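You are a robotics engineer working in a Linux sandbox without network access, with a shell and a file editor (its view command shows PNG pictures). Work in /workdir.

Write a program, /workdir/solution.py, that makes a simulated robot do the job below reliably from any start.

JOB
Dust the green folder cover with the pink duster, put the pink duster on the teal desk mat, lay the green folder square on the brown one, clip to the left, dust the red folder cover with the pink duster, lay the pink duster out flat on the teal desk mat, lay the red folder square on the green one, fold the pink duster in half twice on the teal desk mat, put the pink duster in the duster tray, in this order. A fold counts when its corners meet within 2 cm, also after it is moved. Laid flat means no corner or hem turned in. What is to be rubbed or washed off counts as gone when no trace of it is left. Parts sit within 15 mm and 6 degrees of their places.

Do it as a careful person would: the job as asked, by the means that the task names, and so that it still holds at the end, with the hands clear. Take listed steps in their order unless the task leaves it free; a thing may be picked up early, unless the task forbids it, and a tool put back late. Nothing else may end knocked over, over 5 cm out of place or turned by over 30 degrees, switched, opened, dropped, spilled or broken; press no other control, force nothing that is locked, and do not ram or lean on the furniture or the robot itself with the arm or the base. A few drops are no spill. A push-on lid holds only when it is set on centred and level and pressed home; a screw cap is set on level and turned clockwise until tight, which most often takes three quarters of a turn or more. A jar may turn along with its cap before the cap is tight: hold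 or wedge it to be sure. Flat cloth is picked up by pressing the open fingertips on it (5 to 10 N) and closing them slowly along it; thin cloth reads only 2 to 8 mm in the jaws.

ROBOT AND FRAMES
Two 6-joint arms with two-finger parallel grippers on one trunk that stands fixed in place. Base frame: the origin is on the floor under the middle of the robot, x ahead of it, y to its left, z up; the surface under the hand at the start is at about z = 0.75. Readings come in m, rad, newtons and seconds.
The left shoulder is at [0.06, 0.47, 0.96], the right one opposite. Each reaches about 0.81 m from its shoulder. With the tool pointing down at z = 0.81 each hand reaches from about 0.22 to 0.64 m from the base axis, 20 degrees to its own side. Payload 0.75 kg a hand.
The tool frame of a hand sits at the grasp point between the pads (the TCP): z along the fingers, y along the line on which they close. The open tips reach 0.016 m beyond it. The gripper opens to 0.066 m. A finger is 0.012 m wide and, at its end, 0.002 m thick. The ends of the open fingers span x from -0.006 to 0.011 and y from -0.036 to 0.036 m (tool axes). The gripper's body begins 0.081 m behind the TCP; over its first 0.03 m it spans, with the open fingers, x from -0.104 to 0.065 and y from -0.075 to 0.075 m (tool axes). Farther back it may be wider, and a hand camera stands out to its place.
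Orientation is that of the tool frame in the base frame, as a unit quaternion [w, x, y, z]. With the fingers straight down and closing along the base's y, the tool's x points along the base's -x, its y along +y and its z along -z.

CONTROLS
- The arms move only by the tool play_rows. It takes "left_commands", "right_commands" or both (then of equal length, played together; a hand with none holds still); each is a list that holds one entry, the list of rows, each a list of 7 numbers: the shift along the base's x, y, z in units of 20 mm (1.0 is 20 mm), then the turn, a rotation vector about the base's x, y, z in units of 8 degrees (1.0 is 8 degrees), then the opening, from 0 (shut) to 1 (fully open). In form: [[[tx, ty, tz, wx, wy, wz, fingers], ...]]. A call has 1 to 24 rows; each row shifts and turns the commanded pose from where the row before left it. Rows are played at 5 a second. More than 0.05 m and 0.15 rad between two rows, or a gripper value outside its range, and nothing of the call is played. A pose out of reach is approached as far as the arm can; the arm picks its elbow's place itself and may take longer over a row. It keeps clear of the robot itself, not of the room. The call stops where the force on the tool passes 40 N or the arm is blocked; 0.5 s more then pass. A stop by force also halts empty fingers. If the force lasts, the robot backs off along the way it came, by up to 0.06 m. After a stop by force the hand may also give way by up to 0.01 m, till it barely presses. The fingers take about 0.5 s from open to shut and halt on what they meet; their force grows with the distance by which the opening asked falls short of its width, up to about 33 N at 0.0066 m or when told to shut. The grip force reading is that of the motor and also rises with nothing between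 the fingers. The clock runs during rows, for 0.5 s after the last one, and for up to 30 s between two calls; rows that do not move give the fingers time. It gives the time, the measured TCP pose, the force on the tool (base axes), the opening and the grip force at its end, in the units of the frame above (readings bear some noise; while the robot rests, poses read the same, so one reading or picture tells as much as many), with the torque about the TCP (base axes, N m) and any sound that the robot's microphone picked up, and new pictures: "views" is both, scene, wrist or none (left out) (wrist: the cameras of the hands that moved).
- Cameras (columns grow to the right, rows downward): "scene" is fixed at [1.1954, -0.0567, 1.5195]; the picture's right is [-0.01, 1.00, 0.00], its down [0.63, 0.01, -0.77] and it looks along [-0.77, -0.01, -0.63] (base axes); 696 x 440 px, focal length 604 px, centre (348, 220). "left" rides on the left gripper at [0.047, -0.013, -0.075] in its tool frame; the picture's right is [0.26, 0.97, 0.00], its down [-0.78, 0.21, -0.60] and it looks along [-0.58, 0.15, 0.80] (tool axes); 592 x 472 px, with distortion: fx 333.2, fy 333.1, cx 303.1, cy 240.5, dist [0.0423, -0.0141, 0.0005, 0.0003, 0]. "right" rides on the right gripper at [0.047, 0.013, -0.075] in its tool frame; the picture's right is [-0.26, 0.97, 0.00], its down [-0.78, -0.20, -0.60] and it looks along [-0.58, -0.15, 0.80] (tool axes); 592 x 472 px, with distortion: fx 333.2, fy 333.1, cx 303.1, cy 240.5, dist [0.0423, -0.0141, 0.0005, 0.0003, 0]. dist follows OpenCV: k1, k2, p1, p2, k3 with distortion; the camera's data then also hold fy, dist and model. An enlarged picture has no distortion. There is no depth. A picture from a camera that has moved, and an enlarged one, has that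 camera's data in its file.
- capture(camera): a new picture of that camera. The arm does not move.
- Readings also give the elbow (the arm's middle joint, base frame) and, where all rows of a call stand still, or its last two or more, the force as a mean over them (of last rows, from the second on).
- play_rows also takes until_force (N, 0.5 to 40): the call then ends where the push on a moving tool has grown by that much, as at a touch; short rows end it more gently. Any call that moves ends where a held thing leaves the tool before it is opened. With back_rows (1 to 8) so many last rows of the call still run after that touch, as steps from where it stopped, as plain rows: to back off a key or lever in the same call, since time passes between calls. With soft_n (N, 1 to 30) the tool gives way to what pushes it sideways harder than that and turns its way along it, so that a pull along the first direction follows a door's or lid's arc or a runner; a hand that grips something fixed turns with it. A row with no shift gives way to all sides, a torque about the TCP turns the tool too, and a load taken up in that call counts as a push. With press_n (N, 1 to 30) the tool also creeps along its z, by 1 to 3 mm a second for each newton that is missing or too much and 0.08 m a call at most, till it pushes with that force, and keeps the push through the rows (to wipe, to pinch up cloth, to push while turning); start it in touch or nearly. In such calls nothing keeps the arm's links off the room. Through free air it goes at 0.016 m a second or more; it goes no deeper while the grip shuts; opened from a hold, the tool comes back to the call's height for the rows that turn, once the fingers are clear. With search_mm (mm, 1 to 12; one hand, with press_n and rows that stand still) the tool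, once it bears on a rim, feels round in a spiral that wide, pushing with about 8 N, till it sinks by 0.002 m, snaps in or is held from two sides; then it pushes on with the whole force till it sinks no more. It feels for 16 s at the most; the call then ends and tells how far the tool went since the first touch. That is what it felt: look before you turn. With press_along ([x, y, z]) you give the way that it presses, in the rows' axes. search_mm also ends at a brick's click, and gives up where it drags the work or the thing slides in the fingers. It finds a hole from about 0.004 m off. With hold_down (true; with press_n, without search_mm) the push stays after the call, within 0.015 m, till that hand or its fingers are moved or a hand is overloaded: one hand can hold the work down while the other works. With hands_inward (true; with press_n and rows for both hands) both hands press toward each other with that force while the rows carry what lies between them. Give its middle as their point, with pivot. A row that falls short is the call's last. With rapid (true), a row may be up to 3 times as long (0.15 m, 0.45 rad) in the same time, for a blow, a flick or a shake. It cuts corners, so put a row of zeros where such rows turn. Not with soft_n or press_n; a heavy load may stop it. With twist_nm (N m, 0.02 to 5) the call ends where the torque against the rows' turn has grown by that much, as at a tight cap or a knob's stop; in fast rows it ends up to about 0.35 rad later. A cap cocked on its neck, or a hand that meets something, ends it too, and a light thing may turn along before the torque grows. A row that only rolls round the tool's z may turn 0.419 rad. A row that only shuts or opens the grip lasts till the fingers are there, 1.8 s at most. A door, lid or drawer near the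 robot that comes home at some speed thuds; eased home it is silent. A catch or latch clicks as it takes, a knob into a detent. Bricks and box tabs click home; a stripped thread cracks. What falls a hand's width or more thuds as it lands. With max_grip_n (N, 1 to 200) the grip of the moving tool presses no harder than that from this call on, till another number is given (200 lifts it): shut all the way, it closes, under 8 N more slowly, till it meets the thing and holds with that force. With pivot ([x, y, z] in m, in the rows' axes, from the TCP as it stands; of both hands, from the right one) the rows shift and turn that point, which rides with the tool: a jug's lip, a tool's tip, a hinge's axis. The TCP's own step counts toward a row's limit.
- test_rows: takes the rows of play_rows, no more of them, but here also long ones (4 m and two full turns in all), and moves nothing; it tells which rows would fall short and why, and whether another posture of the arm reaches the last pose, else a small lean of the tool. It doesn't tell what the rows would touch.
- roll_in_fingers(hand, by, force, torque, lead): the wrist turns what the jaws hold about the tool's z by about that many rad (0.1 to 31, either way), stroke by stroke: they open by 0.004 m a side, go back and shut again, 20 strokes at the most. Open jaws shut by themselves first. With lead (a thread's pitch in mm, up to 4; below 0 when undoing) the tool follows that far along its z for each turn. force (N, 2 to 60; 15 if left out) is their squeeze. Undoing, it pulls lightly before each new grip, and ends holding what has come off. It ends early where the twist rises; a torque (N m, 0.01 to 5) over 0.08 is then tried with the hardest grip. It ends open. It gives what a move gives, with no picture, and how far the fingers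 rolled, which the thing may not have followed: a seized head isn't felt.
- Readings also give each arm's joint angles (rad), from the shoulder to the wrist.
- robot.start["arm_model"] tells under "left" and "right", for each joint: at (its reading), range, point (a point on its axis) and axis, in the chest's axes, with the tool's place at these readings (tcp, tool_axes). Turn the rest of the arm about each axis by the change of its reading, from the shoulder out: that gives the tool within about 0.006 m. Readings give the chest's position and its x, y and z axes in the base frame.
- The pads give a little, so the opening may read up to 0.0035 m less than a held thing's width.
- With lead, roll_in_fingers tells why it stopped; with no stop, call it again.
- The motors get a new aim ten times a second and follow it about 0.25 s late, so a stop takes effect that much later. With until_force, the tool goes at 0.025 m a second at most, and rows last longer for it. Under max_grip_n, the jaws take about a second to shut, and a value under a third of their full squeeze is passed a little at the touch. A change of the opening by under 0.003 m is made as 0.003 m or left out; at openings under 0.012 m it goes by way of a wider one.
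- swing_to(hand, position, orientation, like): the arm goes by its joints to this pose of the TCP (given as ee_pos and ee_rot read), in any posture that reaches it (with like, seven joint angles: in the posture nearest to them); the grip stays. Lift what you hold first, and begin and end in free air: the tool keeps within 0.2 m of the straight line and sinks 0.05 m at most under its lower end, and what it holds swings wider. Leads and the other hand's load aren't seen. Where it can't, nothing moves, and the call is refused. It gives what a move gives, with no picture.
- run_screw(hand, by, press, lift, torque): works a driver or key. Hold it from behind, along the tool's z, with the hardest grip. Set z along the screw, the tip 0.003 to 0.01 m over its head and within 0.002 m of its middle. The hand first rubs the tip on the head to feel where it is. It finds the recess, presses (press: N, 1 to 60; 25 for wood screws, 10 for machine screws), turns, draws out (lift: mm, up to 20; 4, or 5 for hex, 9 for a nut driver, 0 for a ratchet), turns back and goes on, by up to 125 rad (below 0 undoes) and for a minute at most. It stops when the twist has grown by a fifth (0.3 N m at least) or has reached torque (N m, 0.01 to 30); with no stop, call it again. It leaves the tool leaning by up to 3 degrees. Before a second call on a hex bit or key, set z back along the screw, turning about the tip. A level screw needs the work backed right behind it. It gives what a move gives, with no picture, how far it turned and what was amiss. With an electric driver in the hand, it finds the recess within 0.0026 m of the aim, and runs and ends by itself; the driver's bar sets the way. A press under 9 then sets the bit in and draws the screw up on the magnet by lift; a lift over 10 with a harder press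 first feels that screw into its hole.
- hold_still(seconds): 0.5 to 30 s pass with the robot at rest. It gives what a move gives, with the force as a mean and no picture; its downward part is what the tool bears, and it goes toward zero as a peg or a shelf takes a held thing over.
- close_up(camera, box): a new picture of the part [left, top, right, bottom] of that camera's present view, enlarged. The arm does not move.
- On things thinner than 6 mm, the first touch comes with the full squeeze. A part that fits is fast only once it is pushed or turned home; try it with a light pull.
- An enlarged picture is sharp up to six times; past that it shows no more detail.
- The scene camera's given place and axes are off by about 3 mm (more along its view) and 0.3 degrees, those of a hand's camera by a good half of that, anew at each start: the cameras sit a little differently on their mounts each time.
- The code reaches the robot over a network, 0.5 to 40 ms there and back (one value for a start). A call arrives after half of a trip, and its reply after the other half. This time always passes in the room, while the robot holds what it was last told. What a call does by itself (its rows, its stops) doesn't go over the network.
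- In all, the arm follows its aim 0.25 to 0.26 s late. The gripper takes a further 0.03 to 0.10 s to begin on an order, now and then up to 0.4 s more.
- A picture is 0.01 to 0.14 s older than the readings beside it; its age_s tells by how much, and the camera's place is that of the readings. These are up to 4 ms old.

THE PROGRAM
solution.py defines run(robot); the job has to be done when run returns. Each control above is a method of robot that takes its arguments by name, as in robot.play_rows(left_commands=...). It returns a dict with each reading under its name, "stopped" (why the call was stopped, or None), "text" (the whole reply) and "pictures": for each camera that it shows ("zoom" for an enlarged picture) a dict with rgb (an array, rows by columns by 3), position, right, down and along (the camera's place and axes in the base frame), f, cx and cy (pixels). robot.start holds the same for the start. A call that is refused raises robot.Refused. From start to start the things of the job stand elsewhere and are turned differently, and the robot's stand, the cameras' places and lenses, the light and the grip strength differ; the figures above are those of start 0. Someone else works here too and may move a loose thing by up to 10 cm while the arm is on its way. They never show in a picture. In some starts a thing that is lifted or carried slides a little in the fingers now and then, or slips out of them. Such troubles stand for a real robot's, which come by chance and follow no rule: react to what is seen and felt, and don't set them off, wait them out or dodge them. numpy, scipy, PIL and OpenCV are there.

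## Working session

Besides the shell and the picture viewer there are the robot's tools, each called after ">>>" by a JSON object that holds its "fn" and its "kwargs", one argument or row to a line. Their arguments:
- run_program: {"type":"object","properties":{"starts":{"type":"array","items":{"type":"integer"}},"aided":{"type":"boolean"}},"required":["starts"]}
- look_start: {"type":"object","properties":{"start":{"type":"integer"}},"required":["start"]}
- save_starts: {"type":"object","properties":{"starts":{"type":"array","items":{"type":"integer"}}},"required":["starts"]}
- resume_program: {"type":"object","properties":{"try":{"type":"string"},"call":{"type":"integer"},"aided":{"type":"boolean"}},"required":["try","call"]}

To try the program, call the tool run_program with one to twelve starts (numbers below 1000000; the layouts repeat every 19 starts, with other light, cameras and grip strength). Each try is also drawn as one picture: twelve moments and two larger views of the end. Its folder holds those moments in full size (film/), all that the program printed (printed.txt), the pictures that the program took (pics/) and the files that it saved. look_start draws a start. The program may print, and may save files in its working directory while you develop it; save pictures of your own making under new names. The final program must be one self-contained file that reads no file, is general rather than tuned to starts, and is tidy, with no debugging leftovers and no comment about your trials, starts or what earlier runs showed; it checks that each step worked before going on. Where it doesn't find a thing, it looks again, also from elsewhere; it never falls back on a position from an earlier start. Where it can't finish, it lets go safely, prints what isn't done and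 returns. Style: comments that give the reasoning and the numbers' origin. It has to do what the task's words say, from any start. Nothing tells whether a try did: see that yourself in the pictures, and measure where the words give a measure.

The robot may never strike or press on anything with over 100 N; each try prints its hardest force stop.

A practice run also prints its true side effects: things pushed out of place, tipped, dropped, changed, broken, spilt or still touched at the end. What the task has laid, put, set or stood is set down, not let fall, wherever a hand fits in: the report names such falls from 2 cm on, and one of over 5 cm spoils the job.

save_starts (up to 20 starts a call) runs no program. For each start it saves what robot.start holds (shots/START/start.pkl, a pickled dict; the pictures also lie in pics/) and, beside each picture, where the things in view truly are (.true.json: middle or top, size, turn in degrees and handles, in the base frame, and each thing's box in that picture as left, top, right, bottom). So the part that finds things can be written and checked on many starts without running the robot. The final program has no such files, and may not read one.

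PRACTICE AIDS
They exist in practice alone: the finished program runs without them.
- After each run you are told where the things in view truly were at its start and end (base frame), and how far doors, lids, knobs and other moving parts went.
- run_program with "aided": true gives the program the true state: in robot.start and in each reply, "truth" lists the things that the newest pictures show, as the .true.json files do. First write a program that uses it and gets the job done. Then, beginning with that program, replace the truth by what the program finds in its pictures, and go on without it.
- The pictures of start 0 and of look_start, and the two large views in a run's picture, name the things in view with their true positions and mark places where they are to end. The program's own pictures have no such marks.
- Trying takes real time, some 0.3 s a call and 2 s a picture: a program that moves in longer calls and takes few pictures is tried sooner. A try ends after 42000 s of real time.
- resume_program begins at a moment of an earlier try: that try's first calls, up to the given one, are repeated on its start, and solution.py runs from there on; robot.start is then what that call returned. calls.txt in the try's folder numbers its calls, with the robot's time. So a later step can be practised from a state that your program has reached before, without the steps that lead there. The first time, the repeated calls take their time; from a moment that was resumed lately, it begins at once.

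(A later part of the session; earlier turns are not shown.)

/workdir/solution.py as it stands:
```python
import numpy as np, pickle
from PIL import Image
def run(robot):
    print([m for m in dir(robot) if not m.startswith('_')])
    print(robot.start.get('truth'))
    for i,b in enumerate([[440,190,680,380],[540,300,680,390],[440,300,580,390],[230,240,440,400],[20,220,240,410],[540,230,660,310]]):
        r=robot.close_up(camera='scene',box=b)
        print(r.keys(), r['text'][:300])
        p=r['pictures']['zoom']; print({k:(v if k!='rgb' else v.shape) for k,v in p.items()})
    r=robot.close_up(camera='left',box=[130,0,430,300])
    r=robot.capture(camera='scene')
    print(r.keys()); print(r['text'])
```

View /workdir/tmp/a.png

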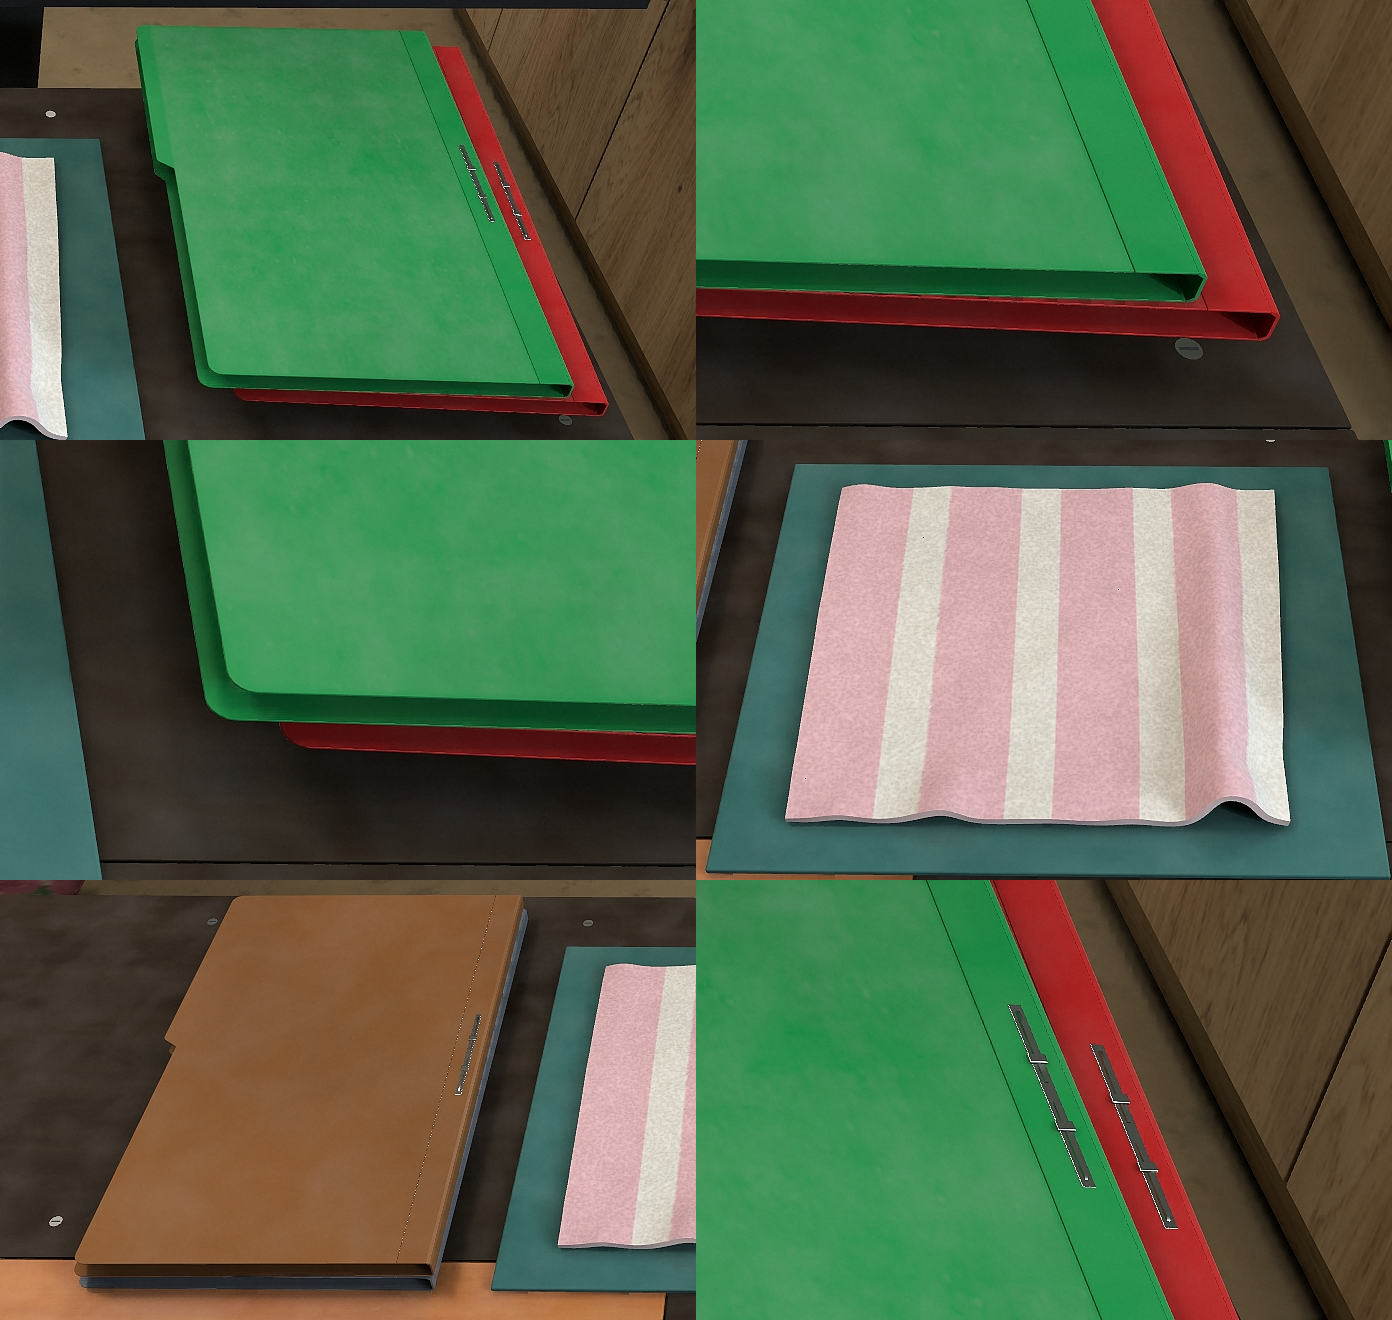

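View /workdir/runs/002_start0/film.png

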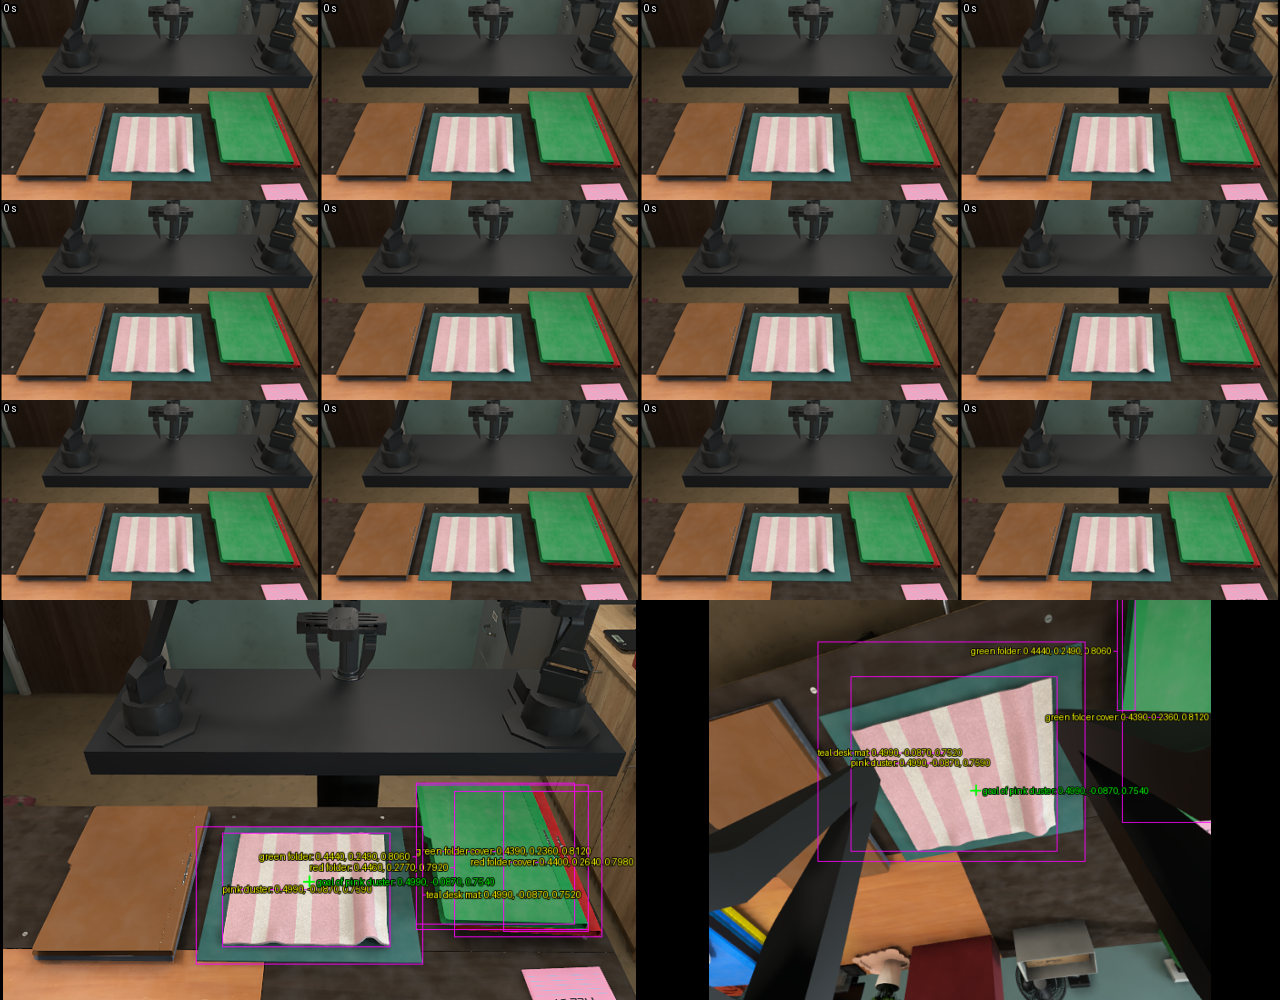

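```bash
cd /workdir; mkdir -p dev; cat > dev/kin.py <<'EOF'
import pickle, numpy as np
from scipy.spatial.transform import Rotation as Ro
for s in [0,5,13]:
    d=pickle.load(open(f'shots/{s}/start.pkl','rb'))
    for h in ['left','right']:
        m=d['arm_model'][h]; P=np.array(m['point']); t=np.array(m['tcp'])
        print(s,h,P[1],np.linalg.norm(P[3]-P[1]),np.linalg.norm(P[5]-P[3]),np.linalg.norm(t-P[5]), m['at'])
        u=P[3]-P[1]; f=P[5]-P[3]
        print('   upper elev',np.arctan2(u[2],np.hypot(u[0],u[1])),'fore elev',np.arctan2(f[2],np.hypot(f[0],f[1])),'az',np.arctan2(f[1],f[0]))
# top-down rectifications of the scene pictures
import cv2
def rect(p,z,x0,x1,y0,y1,res):
    xs=np.arange(x1,x0,-res); ys=np.arange(y1,y0,-res)
    X,Y=np.meshgrid(xs,ys,indexing='ij'); D=np.stack([X,Y,np.full_like(X,z)],-1)-p['position']
    a=D@p['along']; u=p['cx']+p['f']*(D@p['right'])/a; v=p['cy']+p['f']*(D@p['down'])/a
    return cv2.remap(p['rgb'],u.astype('f4'),v.astype('f4'),cv2.INTER_LINEAR)
ims=[]
for s in [11,14,16,18,10,13]:
    p=pickle.load(open(f'shots/{s}/start.pkl','rb'))['pictures']['scene']
    im=rect(p,0.75,0.1,1.1,-1.1,0.6,0.0025).copy()
    for x in np.arange(0.1,1.1,0.1): cv2.line(im,(0,int((1.1-x)/.0025)),(8,int((1.1-x)/.0025)),(255,255,0)); cv2.putText(im,'%.1f'%x,(10,int((1.1-x)/.0025)+3),0,0.3,(255,255,0))
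    for y in np.arange(-1.1,0.6,0.1): cv2.line(im,(int((.6-y)/.0025),0),(int((.6-y)/.0025),8),(255,255,0)); cv2.putText(im,'%.1f'%y,(int((.6-y)/.0025)-10,18),0,0.3,(255,255,0))
    ims.append(im)
cv2.imwrite('tmp/a.png',np.vstack([np.hstack(ims[i:i+2]) for i in (0,2,4)])[...,::-1])
EOF
python3 dev/kin.py
```

```text
0 left [0.06 0.47 0.  ] 0.3058819543549439 0.30002001599893297 0.19973217066862312 [0.63408, -0.17296, 0.0, 1.5221, 0.00244, 1.81026, 0.63181]
   upper elev 1.5476472441746738 fore elev 0.22145775643128363 az -0.6340712940064159
0 right [ 0.06 -0.47  0.  ] 0.3058686155851888 0.29995818041853767 0.19975217145252763 [1.08612, 0.52883, 0.0, 0.72815, 0.00087, 1.90764, 1.07844]
   upper elev 0.846079946514911 fore elev 0.3134856947034921 az 1.0863020752246177
5 left [0.06 0.47 0.  ] 0.3058476418087934 0.30002736541855646 0.1997438860140655 [0.86568, 0.08709, 0.0, 1.2507, 0.00035, 1.82527, 0.86219]
   upper elev 1.2880112792653013 fore elev 0.23308370067057044 az -0.8656627763170269
5 right [ 0.06 -0.47  0.  ] 0.3058479524208066 0.3000417637596473 0.19974809135508656 [1.07495, 0.40544, 0.0, 1.06203, 0.00017, 1.69646, 1.06867]
   upper elev 0.9694819272518991 fore elev 0.10316858260793337 az 1.0749259916986633
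13 left [0.06 0.47 0.  ] 0.3059018960385829 0.3000054832832227 0.19974270950400166 [0.12165, 0.03334, 0.0, 1.45595, 0.00017, 1.67307, 0.1213]
   upper elev 1.3415662277868388 fore elev 0.0814217813363437 az -0.1217001702367838
13 right [ 0.06 -0.47  0.  ] 0.30582892276565343 0.29999388327097604 0.19975389858523415 [0.96255, 0.5592, 0.0, 0.91595, 0.0014, 1.69018, 0.95435]
   upper elev 0.815669885275654 fore elev 0.09548028511496914 az 0.962731389812837
```

View /workdir/tmp/a.png

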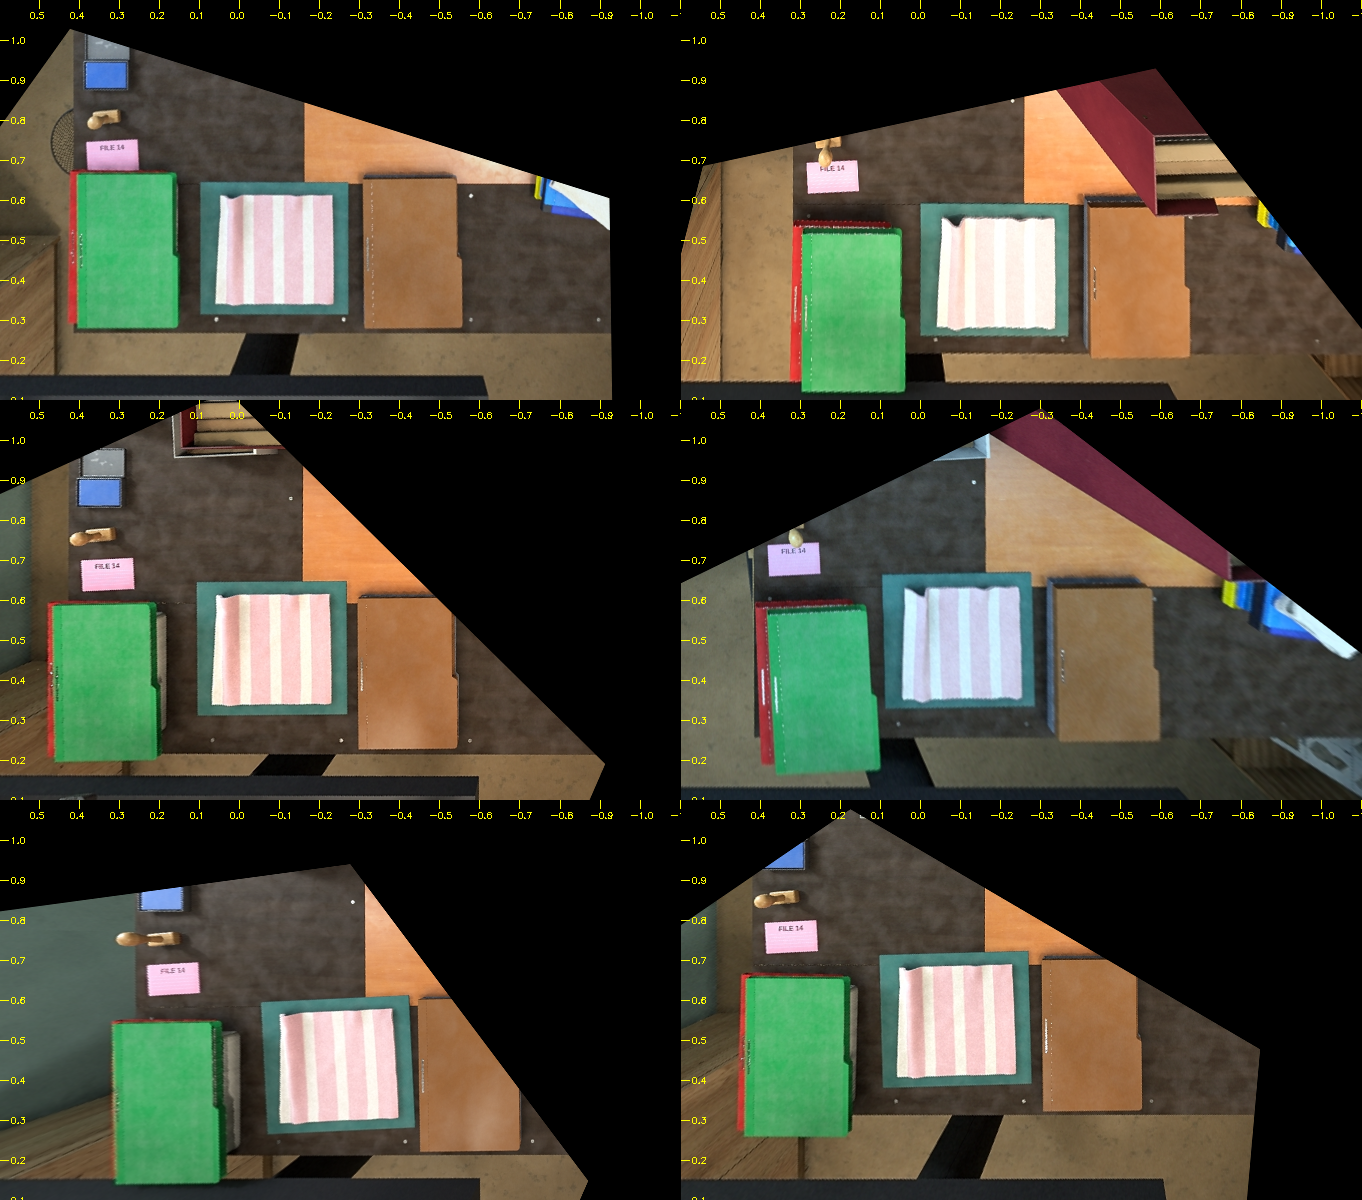

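```bash
cd /workdir; cat > dev/base0.py <<'EOF'
import numpy as np, cv2, time, pickle
from scipy.spatial.transform import Rotation as Ro
np.set_printoptions(precision=4,suppress=True,linewidth=200)
DOWN=np.diag([-1.,1.,-1.])
SH={'left':np.array([.06,.47,.96]),'right':np.array([.06,-.47,.96])}
def q2R(q): return Ro.from_quat([q[1],q[2],q[3],q[0]]).as_matrix()
def rv(v): return Ro.from_rotvec(v).as_matrix()
def Rz(a): return rv([0,0,np.radians(a)])
def tool(yaw=0,lean=0,toward=0):
    t=np.radians(toward)
    return rv(np.radians(lean)*np.array([np.sin(t),-np.cos(t),0]))@Rz(yaw)@DOWN
class Bot:
    def __init__(s,robot):
        s.r=robot; s.last=robot.start
        s.cmd={h:[s.pos(h),s.rot(h),min(1,robot.start[h+'_gripper_width']/.066)] for h in SH}
    def pos(s,h): return np.array(s.last[h+'_ee_pos'])
    def rot(s,h): return q2R(s.last[h+'_ee_rot'])
    def show(s,h,tag=''):
        l=s.last; c=s.cmd[h]
        print(f"{tag:10s} t={l['time_s']:.1f} {h[0]} p={s.pos(h)} e={np.round((s.pos(h)-c[0])*1000,1)} r={np.round(np.degrees(Ro.from_matrix(s.rot(h)@c[1].T).as_rotvec()),1)} F={l[h+'_force']} w={l[h+'_gripper_width']} g={l[h+'_grasp_force']} {l['stopped'] or ''}")
    def rows(s,h,p=None,R=None,g=None,step=.03,n=1,turn=.12):
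        c=s.cmd[h]
        p=c[0] if p is None else np.array(p,float); R=c[1] if R is None else R; g=c[2] if g is None else g
        d=p-c[0]; w=Ro.from_matrix(R@c[1].T).as_rotvec()
        n=max(n,int(np.ceil(np.linalg.norm(d)/step)),int(np.ceil(np.linalg.norm(w)/turn)))
        out=[[*(d/n/.02),*(np.degrees(w)/n/8),c[2]+(g-c[2])*(i+1)/n] for i in range(n)]
        s.cmd[h]=[p,R,g]
        return [[float(x) for x in r[:6]]+[float(np.clip(r[6],0,1))] for r in out]
    def play(s,h,rows,tag='',**kw):
        for i in range(0,len(rows),24):
            s.last=s.r.play_rows(**{h+'_commands':[rows[i:i+24]]},**kw)
            s.show(h,tag)
            if s.last['stopped']: break
        return s.last
    def go(s,h,p=None,R=None,g=None,step=.03,n=1,tag='',**kw):
        return s.play(h,s.rows(h,p,R,g,step,n),tag,**kw)
    def by(s,h,d,**kw): return s.go(h,s.cmd[h][0]+np.array(d),**kw)
    def sync(s,h): s.cmd[h][0]=s.pos(h); s.cmd[h][1]=s.rot(h)
    def zoom(s,c,r=.15):
        p=s.r.start['pictures']['scene'] if not hasattr(s,'cam') else s.cam
        d=np.array(c)-p['position']; a=d@p['along']; u=p['cx']+p['f']*(d@p['right'])/a; v=p['cy']+p['f']*(d@p['down'])/a; k=p['f']*r/a
        return s.r.close_up(camera='scene',box=[int(max(0,u-k)),int(max(0,v-k*.63)),int(min(696,u+k)),int(min(440,v+k*.63))])
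EOF
cat > dev/t1.py <<'EOF'
def run(robot):
    b=Bot(robot); h='right'
    t0=time.time()
    for i in range(2): b.by(h,[0,0,0],tag='zero')
    print(b.last['text'])
    b.go(h,[.45,-.15,.85],DOWN,tag='go')
    for i in range(2): b.by(h,[0,0,0],tag='zero',n=3)
    b.by(h,[.01,0,0],tag='+x');b.by(h,[.01,0,0],tag='+x');b.by(h,[-.01,0,0],tag='-x');b.by(h,[-.01,0,0],tag='-x')
    b.by(h,[0,.01,0],tag='+y');b.by(h,[0,.01,0],tag='+y');b.by(h,[0,-.01,0],tag='-y');b.by(h,[0,-.01,0],tag='-y')
    b.by(h,[0,0,.01],tag='+z');b.by(h,[0,0,.01],tag='+z');b.by(h,[0,0,-.01],tag='-z');b.by(h,[0,0,-.01],tag='-z')
    b.go(h,[.45,-.43,.83],tag='go',g=0)
    b.by(h,[0,0,-.06],step=.004,until_force=4,tag='touch')
    print(b.last['text'])
    b.by(h,[0,0,0],tag='zero',n=3)
    b.zoom([.45,-.43,.8])
    b.by(h,[0,0,.02],tag='up',n=3)
    b.by(h,[0,0,-.012],tag='dn',n=3)
    b.by(h,[0,0,0],tag='press',n=12,press_n=5)
    print(b.last['text'])
    b.by(h,[0,0,0],tag='zero',n=3)
    b.by(h,[0,0,.02],tag='up',n=3)
    b.by(h,[0,0,.05],tag='up',n=3)
    h='left'
    b.go(h,[.5,.25,.9],DOWN,g=0,tag='go')
    b.go(h,[.45,.25,.85],tag='go')
    b.by(h,[0,0,-.06],step=.004,until_force=2,tag='touch')
    b.by(h,[0,0,0],tag='zero',n=3)
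    b.zoom([.45,.25,.82])
    for i in range(5): b.by(h,[0,0,-.003],tag='dn',n=1)
    for i in range(8): b.by(h,[0,0,.003],tag='up',n=1)
    b.by(h,[0,0,.05],tag='up',n=3)
    print('real',time.time()-t0)
EOF
cat dev/base0.py dev/t1.py > solution.py
```

```text
(no output)
```

>>> {"fn": "run_program", "kwargs": {
  "starts": [0],
  "aided": true
}}

```text
start 0: the program ran to its end; ended at 47 s after 46 calls; force stops 0; side effects: none; picture: runs/003_start0/film.png
truly, at the start (base frame, m): pink duster middle [0.499, -0.087, 0.759], its own corners [[0.365, 0.058, 0.758], [0.364, -0.234, 0.757], [0.633, -0.233, 0.757], [0.633, 0.045, 0.757]], 99% lying open; green folder cover middle [0.439, 0.236, 0.812], turned to -0.0 degrees (shut 0.0, open 182.0); teal desk mat top [0.499, -0.087, 0.754], turned -90.0 degrees; green folder middle [0.444, 0.249, 0.806], turned -92.0 degrees; red folder cover middle [0.44, 0.264, 0.798], turned to -0.0 degrees (shut 0.0, open 182.0); red folder middle [0.446, 0.277, 0.792], turned -93.0 degrees; teal desk mat middle [0.499, -0.087, 0.752], turned -90.0 degrees
truly, at the end (base frame, m): pink duster middle [0.499, -0.087, 0.759], its own corners [[0.365, 0.058, 0.758], [0.364, -0.234, 0.757], [0.633, -0.233, 0.757], [0.633, 0.045, 0.757]], 99% lying open; green folder cover middle [0.439, 0.236, 0.812], turned to -0.0 degrees (shut 0.0, open 182.0); teal desk mat top [0.499, -0.087, 0.754], turned -90.0 degrees; green folder middle [0.444, 0.249, 0.806], turned -92.0 degrees; red folder cover middle [0.44, 0.264, 0.798], turned to -0.0 degrees (shut 0.0, open 182.0); red folder middle [0.446, 0.277, 0.792], turned -93.0 degrees; brown folder cover middle [0.476, -0.439, 0.777], turned to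 -0.0 degrees (shut 0.0, open 182.0); brown folder middle [0.48, -0.425, 0.771], turned -89.0 degrees; grey folder cover middle [0.475, -0.439, 0.763], turned to -0.0 degrees (shut 0.0, open 182.0); grey folder middle [0.48, -0.425, 0.757], turned -90.0 degrees; index card middle [0.71, 0.32, 0.751], turned -87.0 degrees; teal desk mat middle [0.499, -0.087, 0.752], turned -90.0 degrees; rubber stamp middle [0.81, 0.33, 0.789], turned -85.0 degrees
truly, parts that move: green folder cover turns from 0 (shut) to 182 (open) degrees: -0 at the start, -0 to -0 on the way, -0 at the end; red folder cover turns from 0 (shut) to 182 (open) degrees: -0 at the start, -0 to -0 on the way, -0 at the end; stationery drawer slides from 0 (shut) to 270 (open) mm: 0 at the start, 0 to 0 on the way, 0 at the end; brown folder cover turns from 0 (shut) to 182 (open) degrees: -0 at the start, -0 to -0 on the way, -0 at the end; grey folder cover turns from 0 (shut) to 182 (open) degrees: -0 at the start, -0 to -0 on the way, -0 at the end
29.4 r p=[ 0.4454 -0.4311  0.8041] e=[-4.6 -1.1  6.1] r=[0.9 1.  0. ] F=[1.1, 0.1, -4.7] w=0.0 g=25.4 
up         t=30.5 r p=[ 0.4452 -0.431   0.8523] e=[-4.8 -1.   4.3] r=[1.  1.3 0. ] F=[-0.9, 0.1, -5.3] w=0.0 g=25.8 
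go         t=33.3 l p=[0.4937 0.2512 0.8967] e=[-6.3  1.2 -3.3] r=[ 0.5  0.3 -0.1] F=[-9.7, 4.0, -0.4] w=0.0 g=23.8 
go         t=34.4 l p=[0.4469 0.2541 0.8413] e=[-3.1  4.1 -8.7] r=[ 0.5  0.8 -0.2] F=[9.4, -4.6, -3.2] w=0.0 g=23.4 
touch      t=35.8 l p=[0.4473 0.2538 0.8388] e=[-2.7  3.8 48.8] r=[ 0.1  0.2 -0.2] F=[1.2, 0.3, -0.4] w=0.0 g=22.7 stopped in row 4 (left hand): the force on the tool changed by as much as was asked; the commanded pose now lies on the row's line, as far along as the tool got
zero       t=36.9 l p=[0.4471 0.2537 0.8388] e=[-2.9  3.7 48.8] r=[ 0.2  0.2 -0.1] F=[3.1, -1.4, -0.5] w=0.0 g=23.6 
dn         t=37.6 l p=[0.4477 0.2534 0.8388] e=[-2.3  3.4 51.8] r=[ 0.1  0.  -0.1] F=[2.1, -0.1, 2.1] w=0.0 g=23.5 
dn         t=38.4 l p=[0.4485 0.2527 0.8381] e=[-1.5  2.7 54.1] r=[-0.1 -0.3 -0.1] F=[2.2, -0.7, 2.4] w=0.0 g=22.9 
dn         t=39.1 l p=[0.4487 0.2524 0.8363] e=[-1.3  2.4 55.3] r=[-0.2 -0.3 -0.1] F=[1.2, -0.4, 3.1] w=0.0 g=23.1 
dn         t=39.8 l p=[0.4485 0.2525 0.8327] e=[-1.5  2.5 54.7] r=[-0.2 -0.3 -0.1] F=[0.0, -0.6, 3.4] w=0.0 g=23.0 
dn         t=40.5 l p=[0.4487 0.2523 0.8303] e=[-1.3  2.3 55.3] r=[-0.2 -0.5 -0.1] F=[1.9, 0.2, 2.7] w=0.0 g=23.4 
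up         t=41.2 l p=[0.4481 0.2529 0.8302] e=[-1.9  2.9 52.2] r=[-0.1 -0.3 -0.1] F=[0.8, 0.2, 1.7] w=0.0 g=23.4 
up         t=41.9 l p=[0.4463 0.2538 0.8303] e=[-3.7  3.8 49.3] r=[ 0.1  0.2 -0.1] F=[-0.2, 1.1, -0.4] w=0.0 g=22.7 
up         t=42.7 l p=[0.4451 0.2543 0.8301] e=[-4.9  4.3 46.1] r=[ 0.3  0.5 -0.1] F=[1.2, -0.5, -2.1] w=0.0 g=23.1 
up         t=43.4 l p=[0.4441 0.2552 0.8301] e=[-5.9  5.2 43.1] r=[ 0.5  0.8 -0.1] F=[3.6, -1.0, -3.9] w=0.0 g=23.4 
up         t=44.1 l p=[0.4426 0.2558 0.8309] e=[-7.4  5.8 40.9] r=[ 0.7  1.3 -0.1] F=[1.1, 0.0, -4.9] w=0.0 g=22.8 
up         t=44.8 l p=[0.4423 0.2561 0.8335] e=[-7.7  6.1 40.5] r=[ 0.7  1.3 -0.1] F=[1.7, -0.4, -4.1] w=0.0 g=22.8 
up         t=45.5 l p=[0.4426 0.2557 0.836 ] e=[-7.4  5.7 40. ] r=[ 0.8  1.3 -0.1] F=[-0.4, -0.2, -4.7] w=0.0 g=22.7 
up         t=46.2 l p=[0.4422 0.2561 0.8389] e=[-7.8  6.1 39.9] r=[ 0.8  1.3 -0.1] F=[0.9, -0.1, -4.0] w=0.0 g=23.1 
up         t=47.4 l p=[0.4439 0.2549 0.8895] e=[-6.1  4.9 40.5] r=[ 0.7  1.3 -0.1] F=[0.2, 1.1, -4.9] w=0.0 g=23.3 
real 176.41113018989563
```

```bash
cd /workdir; cat $(ls -d runs/* | tail -1)/printed.txt | grep -v '^left_\|^chest\|elbow'
```

```text
zero       t=0.8 r p=[ 0.2848 -0.042   1.0818] e=[-0.5  0.3  0. ] r=[-0.   0.2 -0. ] F=[0.6, 2.1, 1.2] w=0.066 g=0.0 
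zero       t=1.5 r p=[ 0.2848 -0.042   1.0818] e=[-0.5  0.3  0. ] r=[-0.   0.2 -0. ] F=[0.5, 2.4, 0.6] w=0.066 g=0.1 
time_s: 1.5
right_ee_pos: [0.2848, -0.042, 1.0818]
right_ee_rot: [-0.007, -0.004, 1.0, -0.01]
right_force: [0.5, 2.4, 0.6]
right_mean force: [0.74, 1.73, 1.19]
right_torque: [-0.14, -0.04, -0.06]
right_gripper_width: 0.066
right_grasp_force: 0.1
right_joint angles: [1.086, 0.529, 0.0, 0.728, 0.003, 1.908, 1.079]
right joints allow a turn about the tool's z of: [1.92, -4.014]
go         t=4.2 r p=[ 0.4483 -0.1517  0.8559] e=[-1.7 -1.7  5.9] r=[ 0.7  0.  -0.3] F=[-0.8, 0.7, 3.2] w=0.066 g=0.1 
zero       t=5.3 r p=[ 0.4484 -0.1516  0.8555] e=[-1.6 -1.6  5.5] r=[ 0.7  0.  -0.2] F=[-0.1, 1.1, 2.6] w=0.066 g=0.2 
zero       t=6.5 r p=[ 0.4483 -0.1518  0.8552] e=[-1.7 -1.8  5.2] r=[ 0.7  0.  -0.2] F=[0.1, 0.5, 3.4] w=0.066 g=0.1 
+x         t=7.2 r p=[ 0.4533 -0.1524  0.851 ] e=[-6.7 -2.4  1. ] r=[0.3 0.5 0. ] F=[-10.1, -8.5, 0.6] w=0.066 g=0.1 
+x         t=7.9 r p=[ 0.4631 -0.1536  0.851 ] e=[-6.9 -3.6  1. ] r=[0.3 0.6 0. ] F=[-10.2, -7.0, 0.6] w=0.066 g=0.0 
-x         t=8.6 r p=[ 0.4593 -0.1568  0.8428] e=[-0.7 -6.8 -7.2] r=[-0.2  1.1 -0.1] F=[10.6, 7.4, -2.5] w=0.066 g=0.1 
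-x         t=9.3 r p=[ 0.4481 -0.1556  0.8426] e=[-1.9 -5.6 -7.4] r=[-0.2  1.1  0. ] F=[10.7, 8.5, -2.3] w=0.066 g=0.1 
+y         t=10.0 r p=[ 0.4463 -0.1474  0.8485] e=[-3.7 -7.4 -1.5] r=[0.1 0.8 0.1] F=[-7.6, -6.6, -0.9] w=0.066 g=0.1 
+y         t=10.8 r p=[ 0.4464 -0.1369  0.8515] e=[-3.6 -6.9  1.5] r=[0.2 0.6 0. ] F=[-8.4, -9.0, 1.0] w=0.066 g=0.1 
-y         t=11.5 r p=[ 0.4444 -0.1404  0.8441] e=[-5.6 -0.4 -5.9] r=[0.  0.9 0.1] F=[7.9, 8.4, -1.2] w=0.066 g=0.1 
-y         t=12.3 r p=[ 0.4454 -0.1517  0.8423] e=[-4.6 -1.7 -7.7] r=[-0.2  1.   0. ] F=[9.6, 8.3, -2.2] w=0.066 g=0.1 
+z         t=13.0 r p=[ 0.4431 -0.1534  0.8494] e=[ -6.9  -3.4 -10.6] r=[-0.3  1.4  0. ] F=[3.6, 4.2, -3.8] w=0.066 g=0.1 
+z         t=13.7 r p=[ 0.442  -0.1546  0.858 ] e=[ -8.   -4.6 -12. ] r=[-0.7  1.7  0. ] F=[-2.1, 0.3, -4.6] w=0.066 g=0.0 
-z         t=14.4 r p=[ 0.4449 -0.1522  0.8579] e=[-5.1 -2.2 -2.1] r=[0.  0.8 0. ] F=[1.8, 2.1, -1.2] w=0.066 g=0.0 
-z         t=15.1 r p=[ 0.4471 -0.1505  0.8557] e=[-2.9 -0.5  5.7] r=[0.7 0.  0. ] F=[1.8, 2.0, 3.2] w=0.066 g=0.2 
go         t=17.7 r p=[ 0.4466 -0.4306  0.8286] e=[-3.4 -0.6 -1.4] r=[ 1.1  0.9 -0.2] F=[8.5, 1.1, -2.7] w=0.0 g=25.4 
touch      t=20.8 r p=[ 0.4489 -0.4307  0.7942] e=[-1.1 -0.7 24.2] r=[ 1.1 -0.2 -0.1] F=[-0.8, 0.5, 0.6] w=0.0 g=25.9 stopped in row 13 (right hand): the force on the tool changed by as much as was asked; the commanded pose now lies on the row's line, as far along as the tool got
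time_s: 20.8
right_ee_pos: [0.4489, -0.4307, 0.7942]
right_ee_rot: [0.002, 0.001, 1.0, 0.01]
right_force: [-0.8, 0.5, 0.6]
right_torque: [0.03, -0.14, 0.12]
right_gripper_width: 0.0
right_grasp_force: 25.9
right_joint angles: [0.091, 0.431, 0.0, 1.934, 0.026, 0.773, 0.073]
right joints allow a turn about the tool's z of: [2.967, -3.142]
stopped in row 13 (right hand): the force on the tool changed by as much as was asked; the commanded pose now lies on the row's line, as far along as the tool got
zero       t=22.0 r p=[ 0.4485 -0.4307  0.7943] e=[-1.5 -0.7 24.3] r=[ 1.1 -0.1 -0.1] F=[-0.8, -0.4, 0.3] w=0.0 g=25.9 
up         t=23.1 r p=[ 0.4442 -0.431   0.8072] e=[-5.8 -1.  17.2] r=[1.  1.3 0. ] F=[-0.9, -0.3, -5.1] w=0.0 g=25.9 
dn         t=24.2 r p=[ 0.4496 -0.4308  0.8053] e=[-0.4 -0.8 27.3] r=[ 1.1 -0.3  0. ] F=[-4.5, -0.1, 2.3] w=0.0 g=26.2 
press      t=27.1 r p=[ 0.4519 -0.4305  0.7944] e=[ 1.9 -0.5 16.4] r=[ 1.  -0.6 -0.1] F=[1.4, -1.0, 6.1] w=0.0 g=26.0 
time_s: 27.1
right_ee_pos: [0.4519, -0.4305, 0.7944]
right_ee_rot: [0.005, 0.001, 1.0, 0.009]
right_force: [1.4, -1.0, 6.1]
right_mean force: [-1.78, -0.65, 6.69]
right_torque: [-0.07, -0.01, 0.13]
right_gripper_width: 0.0
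right_grasp_force: 26.0
right_joint angles: [0.091, 0.435, 0.0, 1.927, 0.024, 0.768, 0.073]
right joints allow a turn about the tool's z of: [2.967, -3.142]
zero       t=28.3 r p=[ 0.4518 -0.4305  0.7944] e=[ 1.8 -0.5 16.4] r=[ 1.  -0.6 -0.1] F=[1.3, -1.5, 6.4] w=0.0 g=25.7 
up         t=29.4 r p=[ 0.4454 -0.4311  0.8041] e=[-4.6 -1.1  6.1] r=[0.9 1.  0. ] F=[1.1, 0.1, -4.7] w=0.0 g=25.4 
up         t=30.5 r p=[ 0.4452 -0.431   0.8523] e=[-4.8 -1.   4.3] r=[1.  1.3 0. ] F=[-0.9, 0.1, -5.3] w=0.0 g=25.8 
go         t=33.3 l p=[0.4937 0.2512 0.8967] e=[-6.3  1.2 -3.3] r=[ 0.5  0.3 -0.1] F=[-9.7, 4.0, -0.4] w=0.0 g=23.8 
go         t=34.4 l p=[0.4469 0.2541 0.8413] e=[-3.1  4.1 -8.7] r=[ 0.5  0.8 -0.2] F=[9.4, -4.6, -3.2] w=0.0 g=23.4 
touch      t=35.8 l p=[0.4473 0.2538 0.8388] e=[-2.7  3.8 48.8] r=[ 0.1  0.2 -0.2] F=[1.2, 0.3, -0.4] w=0.0 g=22.7 stopped in row 4 (left hand): the force on the tool changed by as much as was asked; the commanded pose now lies on the row's line, as far along as the tool got
zero       t=36.9 l p=[0.4471 0.2537 0.8388] e=[-2.9  3.7 48.8] r=[ 0.2  0.2 -0.1] F=[3.1, -1.4, -0.5] w=0.0 g=23.6 
dn         t=37.6 l p=[0.4477 0.2534 0.8388] e=[-2.3  3.4 51.8] r=[ 0.1  0.  -0.1] F=[2.1, -0.1, 2.1] w=0.0 g=23.5 
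dn         t=38.4 l p=[0.4485 0.2527 0.8381] e=[-1.5  2.7 54.1] r=[-0.1 -0.3 -0.1] F=[2.2, -0.7, 2.4] w=0.0 g=22.9 
dn         t=39.1 l p=[0.4487 0.2524 0.8363] e=[-1.3  2.4 55.3] r=[-0.2 -0.3 -0.1] F=[1.2, -0.4, 3.1] w=0.0 g=23.1 
dn         t=39.8 l p=[0.4485 0.2525 0.8327] e=[-1.5  2.5 54.7] r=[-0.2 -0.3 -0.1] F=[0.0, -0.6, 3.4] w=0.0 g=23.0 
dn         t=40.5 l p=[0.4487 0.2523 0.8303] e=[-1.3  2.3 55.3] r=[-0.2 -0.5 -0.1] F=[1.9, 0.2, 2.7] w=0.0 g=23.4 
up         t=41.2 l p=[0.4481 0.2529 0.8302] e=[-1.9  2.9 52.2] r=[-0.1 -0.3 -0.1] F=[0.8, 0.2, 1.7] w=0.0 g=23.4 
up         t=41.9 l p=[0.4463 0.2538 0.8303] e=[-3.7  3.8 49.3] r=[ 0.1  0.2 -0.1] F=[-0.2, 1.1, -0.4] w=0.0 g=22.7 
up         t=42.7 l p=[0.4451 0.2543 0.8301] e=[-4.9  4.3 46.1] r=[ 0.3  0.5 -0.1] F=[1.2, -0.5, -2.1] w=0.0 g=23.1 
up         t=43.4 l p=[0.4441 0.2552 0.8301] e=[-5.9  5.2 43.1] r=[ 0.5  0.8 -0.1] F=[3.6, -1.0, -3.9] w=0.0 g=23.4 
up         t=44.1 l p=[0.4426 0.2558 0.8309] e=[-7.4  5.8 40.9] r=[ 0.7  1.3 -0.1] F=[1.1, 0.0, -4.9] w=0.0 g=22.8 
up         t=44.8 l p=[0.4423 0.2561 0.8335] e=[-7.7  6.1 40.5] r=[ 0.7  1.3 -0.1] F=[1.7, -0.4, -4.1] w=0.0 g=22.8 
up         t=45.5 l p=[0.4426 0.2557 0.836 ] e=[-7.4  5.7 40. ] r=[ 0.8  1.3 -0.1] F=[-0.4, -0.2, -4.7] w=0.0 g=22.7 
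up         t=46.2 l p=[0.4422 0.2561 0.8389] e=[-7.8  6.1 39.9] r=[ 0.8  1.3 -0.1] F=[0.9, -0.1, -4.0] w=0.0 g=23.1 
up         t=47.4 l p=[0.4439 0.2549 0.8895] e=[-6.1  4.9 40.5] r=[ 0.7  1.3 -0.1] F=[0.2, 1.1, -4.9] w=0.0 g=23.3 
real 176.41113018989563
```

```bash
cd /workdir; python3 - <<'EOF'
s=open('dev/base0.py').read()
s=s.replace("            s.show(h,tag)\n","            s.show(h,tag); LOG.append((h,[np.copy(x) for x in s.cmd[h]],{k:v for k,v in s.last.items() if k!='pictures'},kw,i+24>=len(rows))); pickle.dump(LOG,open('log.pkl','wb'))\n")
s=s.replace("class Bot:","LOG=[]\nclass Bot:")
s=s.replace("print(f\"{tag:10s} t=","print(f\"{tag:8s} rt={time.time()-T0:.0f} t=").replace("LOG=[]","LOG=[]; T0=time.time()")
open('dev/base0.py','w').write(s)
EOF
cat > dev/t2.py <<'EOF'
def run(robot):
    b=Bot(robot); h='left'
    G=[.44,.25,.812]
    b.go('right',[.3,-.4,1.05],step=.045,tag='away')
    b.zoom(G,.24)
    R=tool(0,25,0)
    b.go(h,[.5,.012,.85],R,g=.8,step=.04,tag='over')
    b.go(h,[.5,.012,.755],step=.015,tag='down')
    b.zoom([.5,.012,.78],.12); robot.capture(camera='left')
    b.go(h,g=0,n=8,tag='shut')
    b.zoom([.5,.012,.78],.12)
    b.go(h,[.5,.012,.88],step=.02,tag='lift')
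    b.zoom([.5,-.03,.82],.3)
    b.go(h,[.46,.06,1.1],tool(0,0,0),step=.03,tag='lift')
    b.zoom([.46,.06,.95],.35)
    b.go(h,[.44,.27,1.1],step=.03,tag='over')
    b.go(h,[.44,.24,.95],step=.03,tag='lower')
    b.zoom([.44,.25,.88],.3)
    b.go(h,[.44,.28,.84],step=.02,tag='lower')
    b.zoom([.44,.25,.85],.24)
    b.by(h,[0,0,-.025],step=.01,tag='press')
    b.zoom([.44,.25,.85],.24)
    b.by(h,[.12,0,0],step=.015,tag='wipe')
    b.zoom([.5,.25,.85],.24)
    b.by(h,[0,0,.3],step=.03,tag='up')
    b.go(h,[.42,0,1.12],step=.04,tag='away')
    b.zoom(G,.24)
    r=robot.capture(camera='scene'); print(r['truth'])
EOF
cat dev/base0.py dev/t2.py > solution.py
cat > dev/sheet.py <<'EOF'
import sys,glob,os
from PIL import Image, ImageDraw
# usage: sheet.py run pattern cols width [first last]
run=sorted(glob.glob('runs/*'))[-1] if sys.argv[1]=='last' else glob.glob('runs/'+sys.argv[1]+'*')[0]
fs=sorted(glob.glob(run+'/'+sys.argv[2])); cols=int(sys.argv[3]); w=int(sys.argv[4])
if len(sys.argv)>5:
    sel=sys.argv[5]
    if ':' in sel: fs=fs[slice(*[int(x) if x else None for x in sel.split(':')])]
    else: fs=[fs[int(i)] for i in sel.split(',')]
hh=int(w*440/696); W=Image.new('RGB',(w*cols,hh*((len(fs)+cols-1)//cols)))
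for i,f in enumerate(fs):
    im=Image.open(f).convert('RGB'); k=min(w/im.width,hh/im.height); im=im.resize((int(im.width*k),int(im.height*k)),Image.LANCZOS); ImageDraw.Draw(im).text((3,3),os.path.basename(f),fill=(255,255,0))
    W.paste(im,((i%cols)*w,(i//cols)*hh))
W.save('tmp/a.png'); print(run,len(fs))
EOF
```

```text
(no output)
```

>>> {"fn": "run_program", "kwargs": {
  "starts": [0],
  "aided": true
}}

```text
start 0: the program ran to its end; ended at 26 s after 25 calls; force stops 1, the hardest at 54 N; side effects: duster is still touched; picture: runs/004_start0/film.png
truly, at the start (base frame, m): pink duster middle [0.499, -0.087, 0.759], its own corners [[0.365, 0.058, 0.758], [0.364, -0.234, 0.757], [0.633, -0.233, 0.757], [0.633, 0.045, 0.757]], 99% lying open; green folder cover middle [0.439, 0.236, 0.812], turned to -0.0 degrees (shut 0.0, open 182.0); teal desk mat top [0.499, -0.087, 0.754], turned -90.0 degrees; green folder middle [0.444, 0.249, 0.806], turned -92.0 degrees; red folder cover middle [0.44, 0.264, 0.798], turned to -0.0 degrees (shut 0.0, open 182.0); red folder middle [0.446, 0.277, 0.792], turned -93.0 degrees; teal desk mat middle [0.499, -0.087, 0.752], turned -90.0 degrees
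truly, at the end (base frame, m): pink duster middle [0.581, 0.168, 0.922], its own corners [[0.589, 0.218, 0.957], [0.51, 0.109, 0.794], [0.641, 0.202, 0.784], [0.617, 0.241, 0.965]], 23% lying open; green folder cover middle [0.445, 0.233, 0.812], turned to -0.0 degrees (shut 0.0, open 182.0); teal desk mat top [0.499, -0.087, 0.754], turned -90.0 degrees; green folder middle [0.45, 0.246, 0.806], turned -91.0 degrees; red folder cover middle [0.445, 0.261, 0.798], turned to -0.0 degrees (shut 0.0, open 182.0); red folder middle [0.451, 0.274, 0.792], turned -92.0 degrees; brown folder cover middle [0.475, -0.439, 0.777], turned to -0.0 degrees (shut 0.0, open 182.0); duster tray middle [0.45, 0.259, 0.767], turned -92.0 degrees; brown folder middle [0.48, -0.425, 0.771], turned -89.0 degrees; grey folder cover middle [0.475, -0.439, 0.763], turned to -0.0 degrees (shut 0.0, open 182.0); grey folder middle [0.48, -0.425, 0.757], turned -90.0 degrees; index card middle [0.71, 0.32, 0.751], turned -87.0 degrees; rubber stamp middle [0.81, 0.33, 0.789], turned -85.0 degrees; teal desk mat middle [0.499, -0.087, 0.752], turned -90.0 degrees
truly, parts that move: green folder cover turns from 0 (shut) to 182 (open) degrees: -0 at the start, -0 to -0 on the way, -0 at the end; red folder cover turns from 0 (shut) to 182 (open) degrees: -0 at the start, -0 to -0 on the way, -0 at the end; brown folder cover turns from 0 (shut) to 182 (open) degrees: -0 at the start, -0 to -0 on the way, -0 at the end; grey folder cover turns from 0 (shut) to 182 (open) degrees: -0 at the start, -0 to -0 on the way, -0 at the end; stationery drawer slides from 0 (shut) to 270 (open) mm: 0 at the start, 0 to 0 on the way, 0 at the end
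.4 -18.9  -0.8] F=[-1.9, 1.1, 0.8] w=0.0044 g=33.1 
[{'name': 'pink duster', 'centre': [0.581, 0.168, 0.922], 'corners': [[0.664, 0.143, 0.805], [0.617, 0.241, 0.965], [0.496, 0.216, 0.939], [0.51, 0.109, 0.794]], 'top_z': 1.054, 'own_corners': [[0.589, 0.218, 0.957], [0.51, 0.109, 0.794], [0.641, 0.202, 0.784], [0.617, 0.241, 0.965]], 'lies_open': 0.23}, {'name': 'green folder cover', 'centre': [0.445, 0.233, 0.812], 'handles': [[0.356, 0.128, 0.812]], 'moves': 'turns', 'axis': [-1.0, 0.02, 0.0], 'pivot': [0.452, 0.34, 0.813], 'now': -0.0, 'shut_open': [0.0, 182.0]}, {'name': 'teal desk mat', 'top': [0.499, -0.087, 0.754], 'size': [0.37, 0.33], 'yaw': -90.0}, {'name': 'green folder', 'centre': [0.45, 0.246, 0.806], 'size': [0.233, 0.365, 0.014], 'yaw': -91.0, 'tilt': 0, 'foot_top_z': [0.799, 0.813]}, {'name': 'red folder cover', 'centre': [0.445, 0.261, 0.798], 'handles': [[0.354, 0.157, 0.798]], 'moves': 'turns', 'axis': [-1.0, 0.04, 0.0], 'pivot': [0.455, 0.368, 0.799], 'now': -0.0, 'shut_open': [0.0, 182.0]}, {'name': 'red folder', 'centre': [0.451, 0.274, 0.792], 'size': [0.233, 0.365, 0.014], 'yaw': -92.0, 'tilt': 0, 'foot_top_z': [0.785, 0.799]}, {'name': 'brown folder cover', 'centre': [0.475, -0.439, 0.777], 'handles': [[0.39, -0.547, 0.777]], 'moves': 'turns', 'axis': [-1.0, -0.01, 0.0], 'pivot': [0.479, -0.331, 0.778], 'now': -0.0, 'shut_open': [0.0, 182.0]}, {'name': 'duster tray', 'centre': [0.45, 0.259, 0.767], 'size': [0.225, 0.29, 0.035], 'yaw': -92.0, 'tilt': 0, 'foot_top_z': [0.75, 0.785]}, {'name': 'brown folder', 'centre': [0.48, -0.425, 0.771], 'size': [0.233, 0.365, 0.014], 'yaw': -89.0, 'tilt': 0, 'foot_top_z': [0.764, 0.778]}, {'name': 'grey folder cover', 'centre': [0.475, -0.439, 0.763], 'handles': [[0.389, -0.546, 0.763]], 'moves': 'turns', 'axis':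 [-1.0, 0.0, 0.0], 'pivot': [0.48, -0.331, 0.764], 'now': -0.0, 'shut_open': [0.0, 182.0]}, {'name': 'grey folder', 'centre': [0.48, -0.425, 0.757], 'size': [0.233, 0.365, 0.014], 'yaw': -90.0, 'tilt': 0, 'foot_top_z': [0.75, 0.764]}, {'name': 'index card', 'centre': [0.71, 0.32, 0.751], 'size': [0.127, 0.076, 0.002], 'yaw': -87.0, 'tilt': 0, 'foot_top_z': [0.75, 0.752]}, {'name': 'rubber stamp', 'centre': [0.81, 0.33, 0.789], 'size': [0.062, 0.032, 0.078], 'yaw': -85.0, 'tilt': 0, 'foot_top_z': [0.75, 0.828], 'handles': [[0.81, 0.33, 0.811]]}, {'name': 'teal desk mat', 'centre': [0.499, -0.087, 0.752], 'size': [0.37, 0.33, 0.004], 'yaw': -90.0, 'tilt': 0, 'foot_top_z': [0.75, 0.754]}]
```

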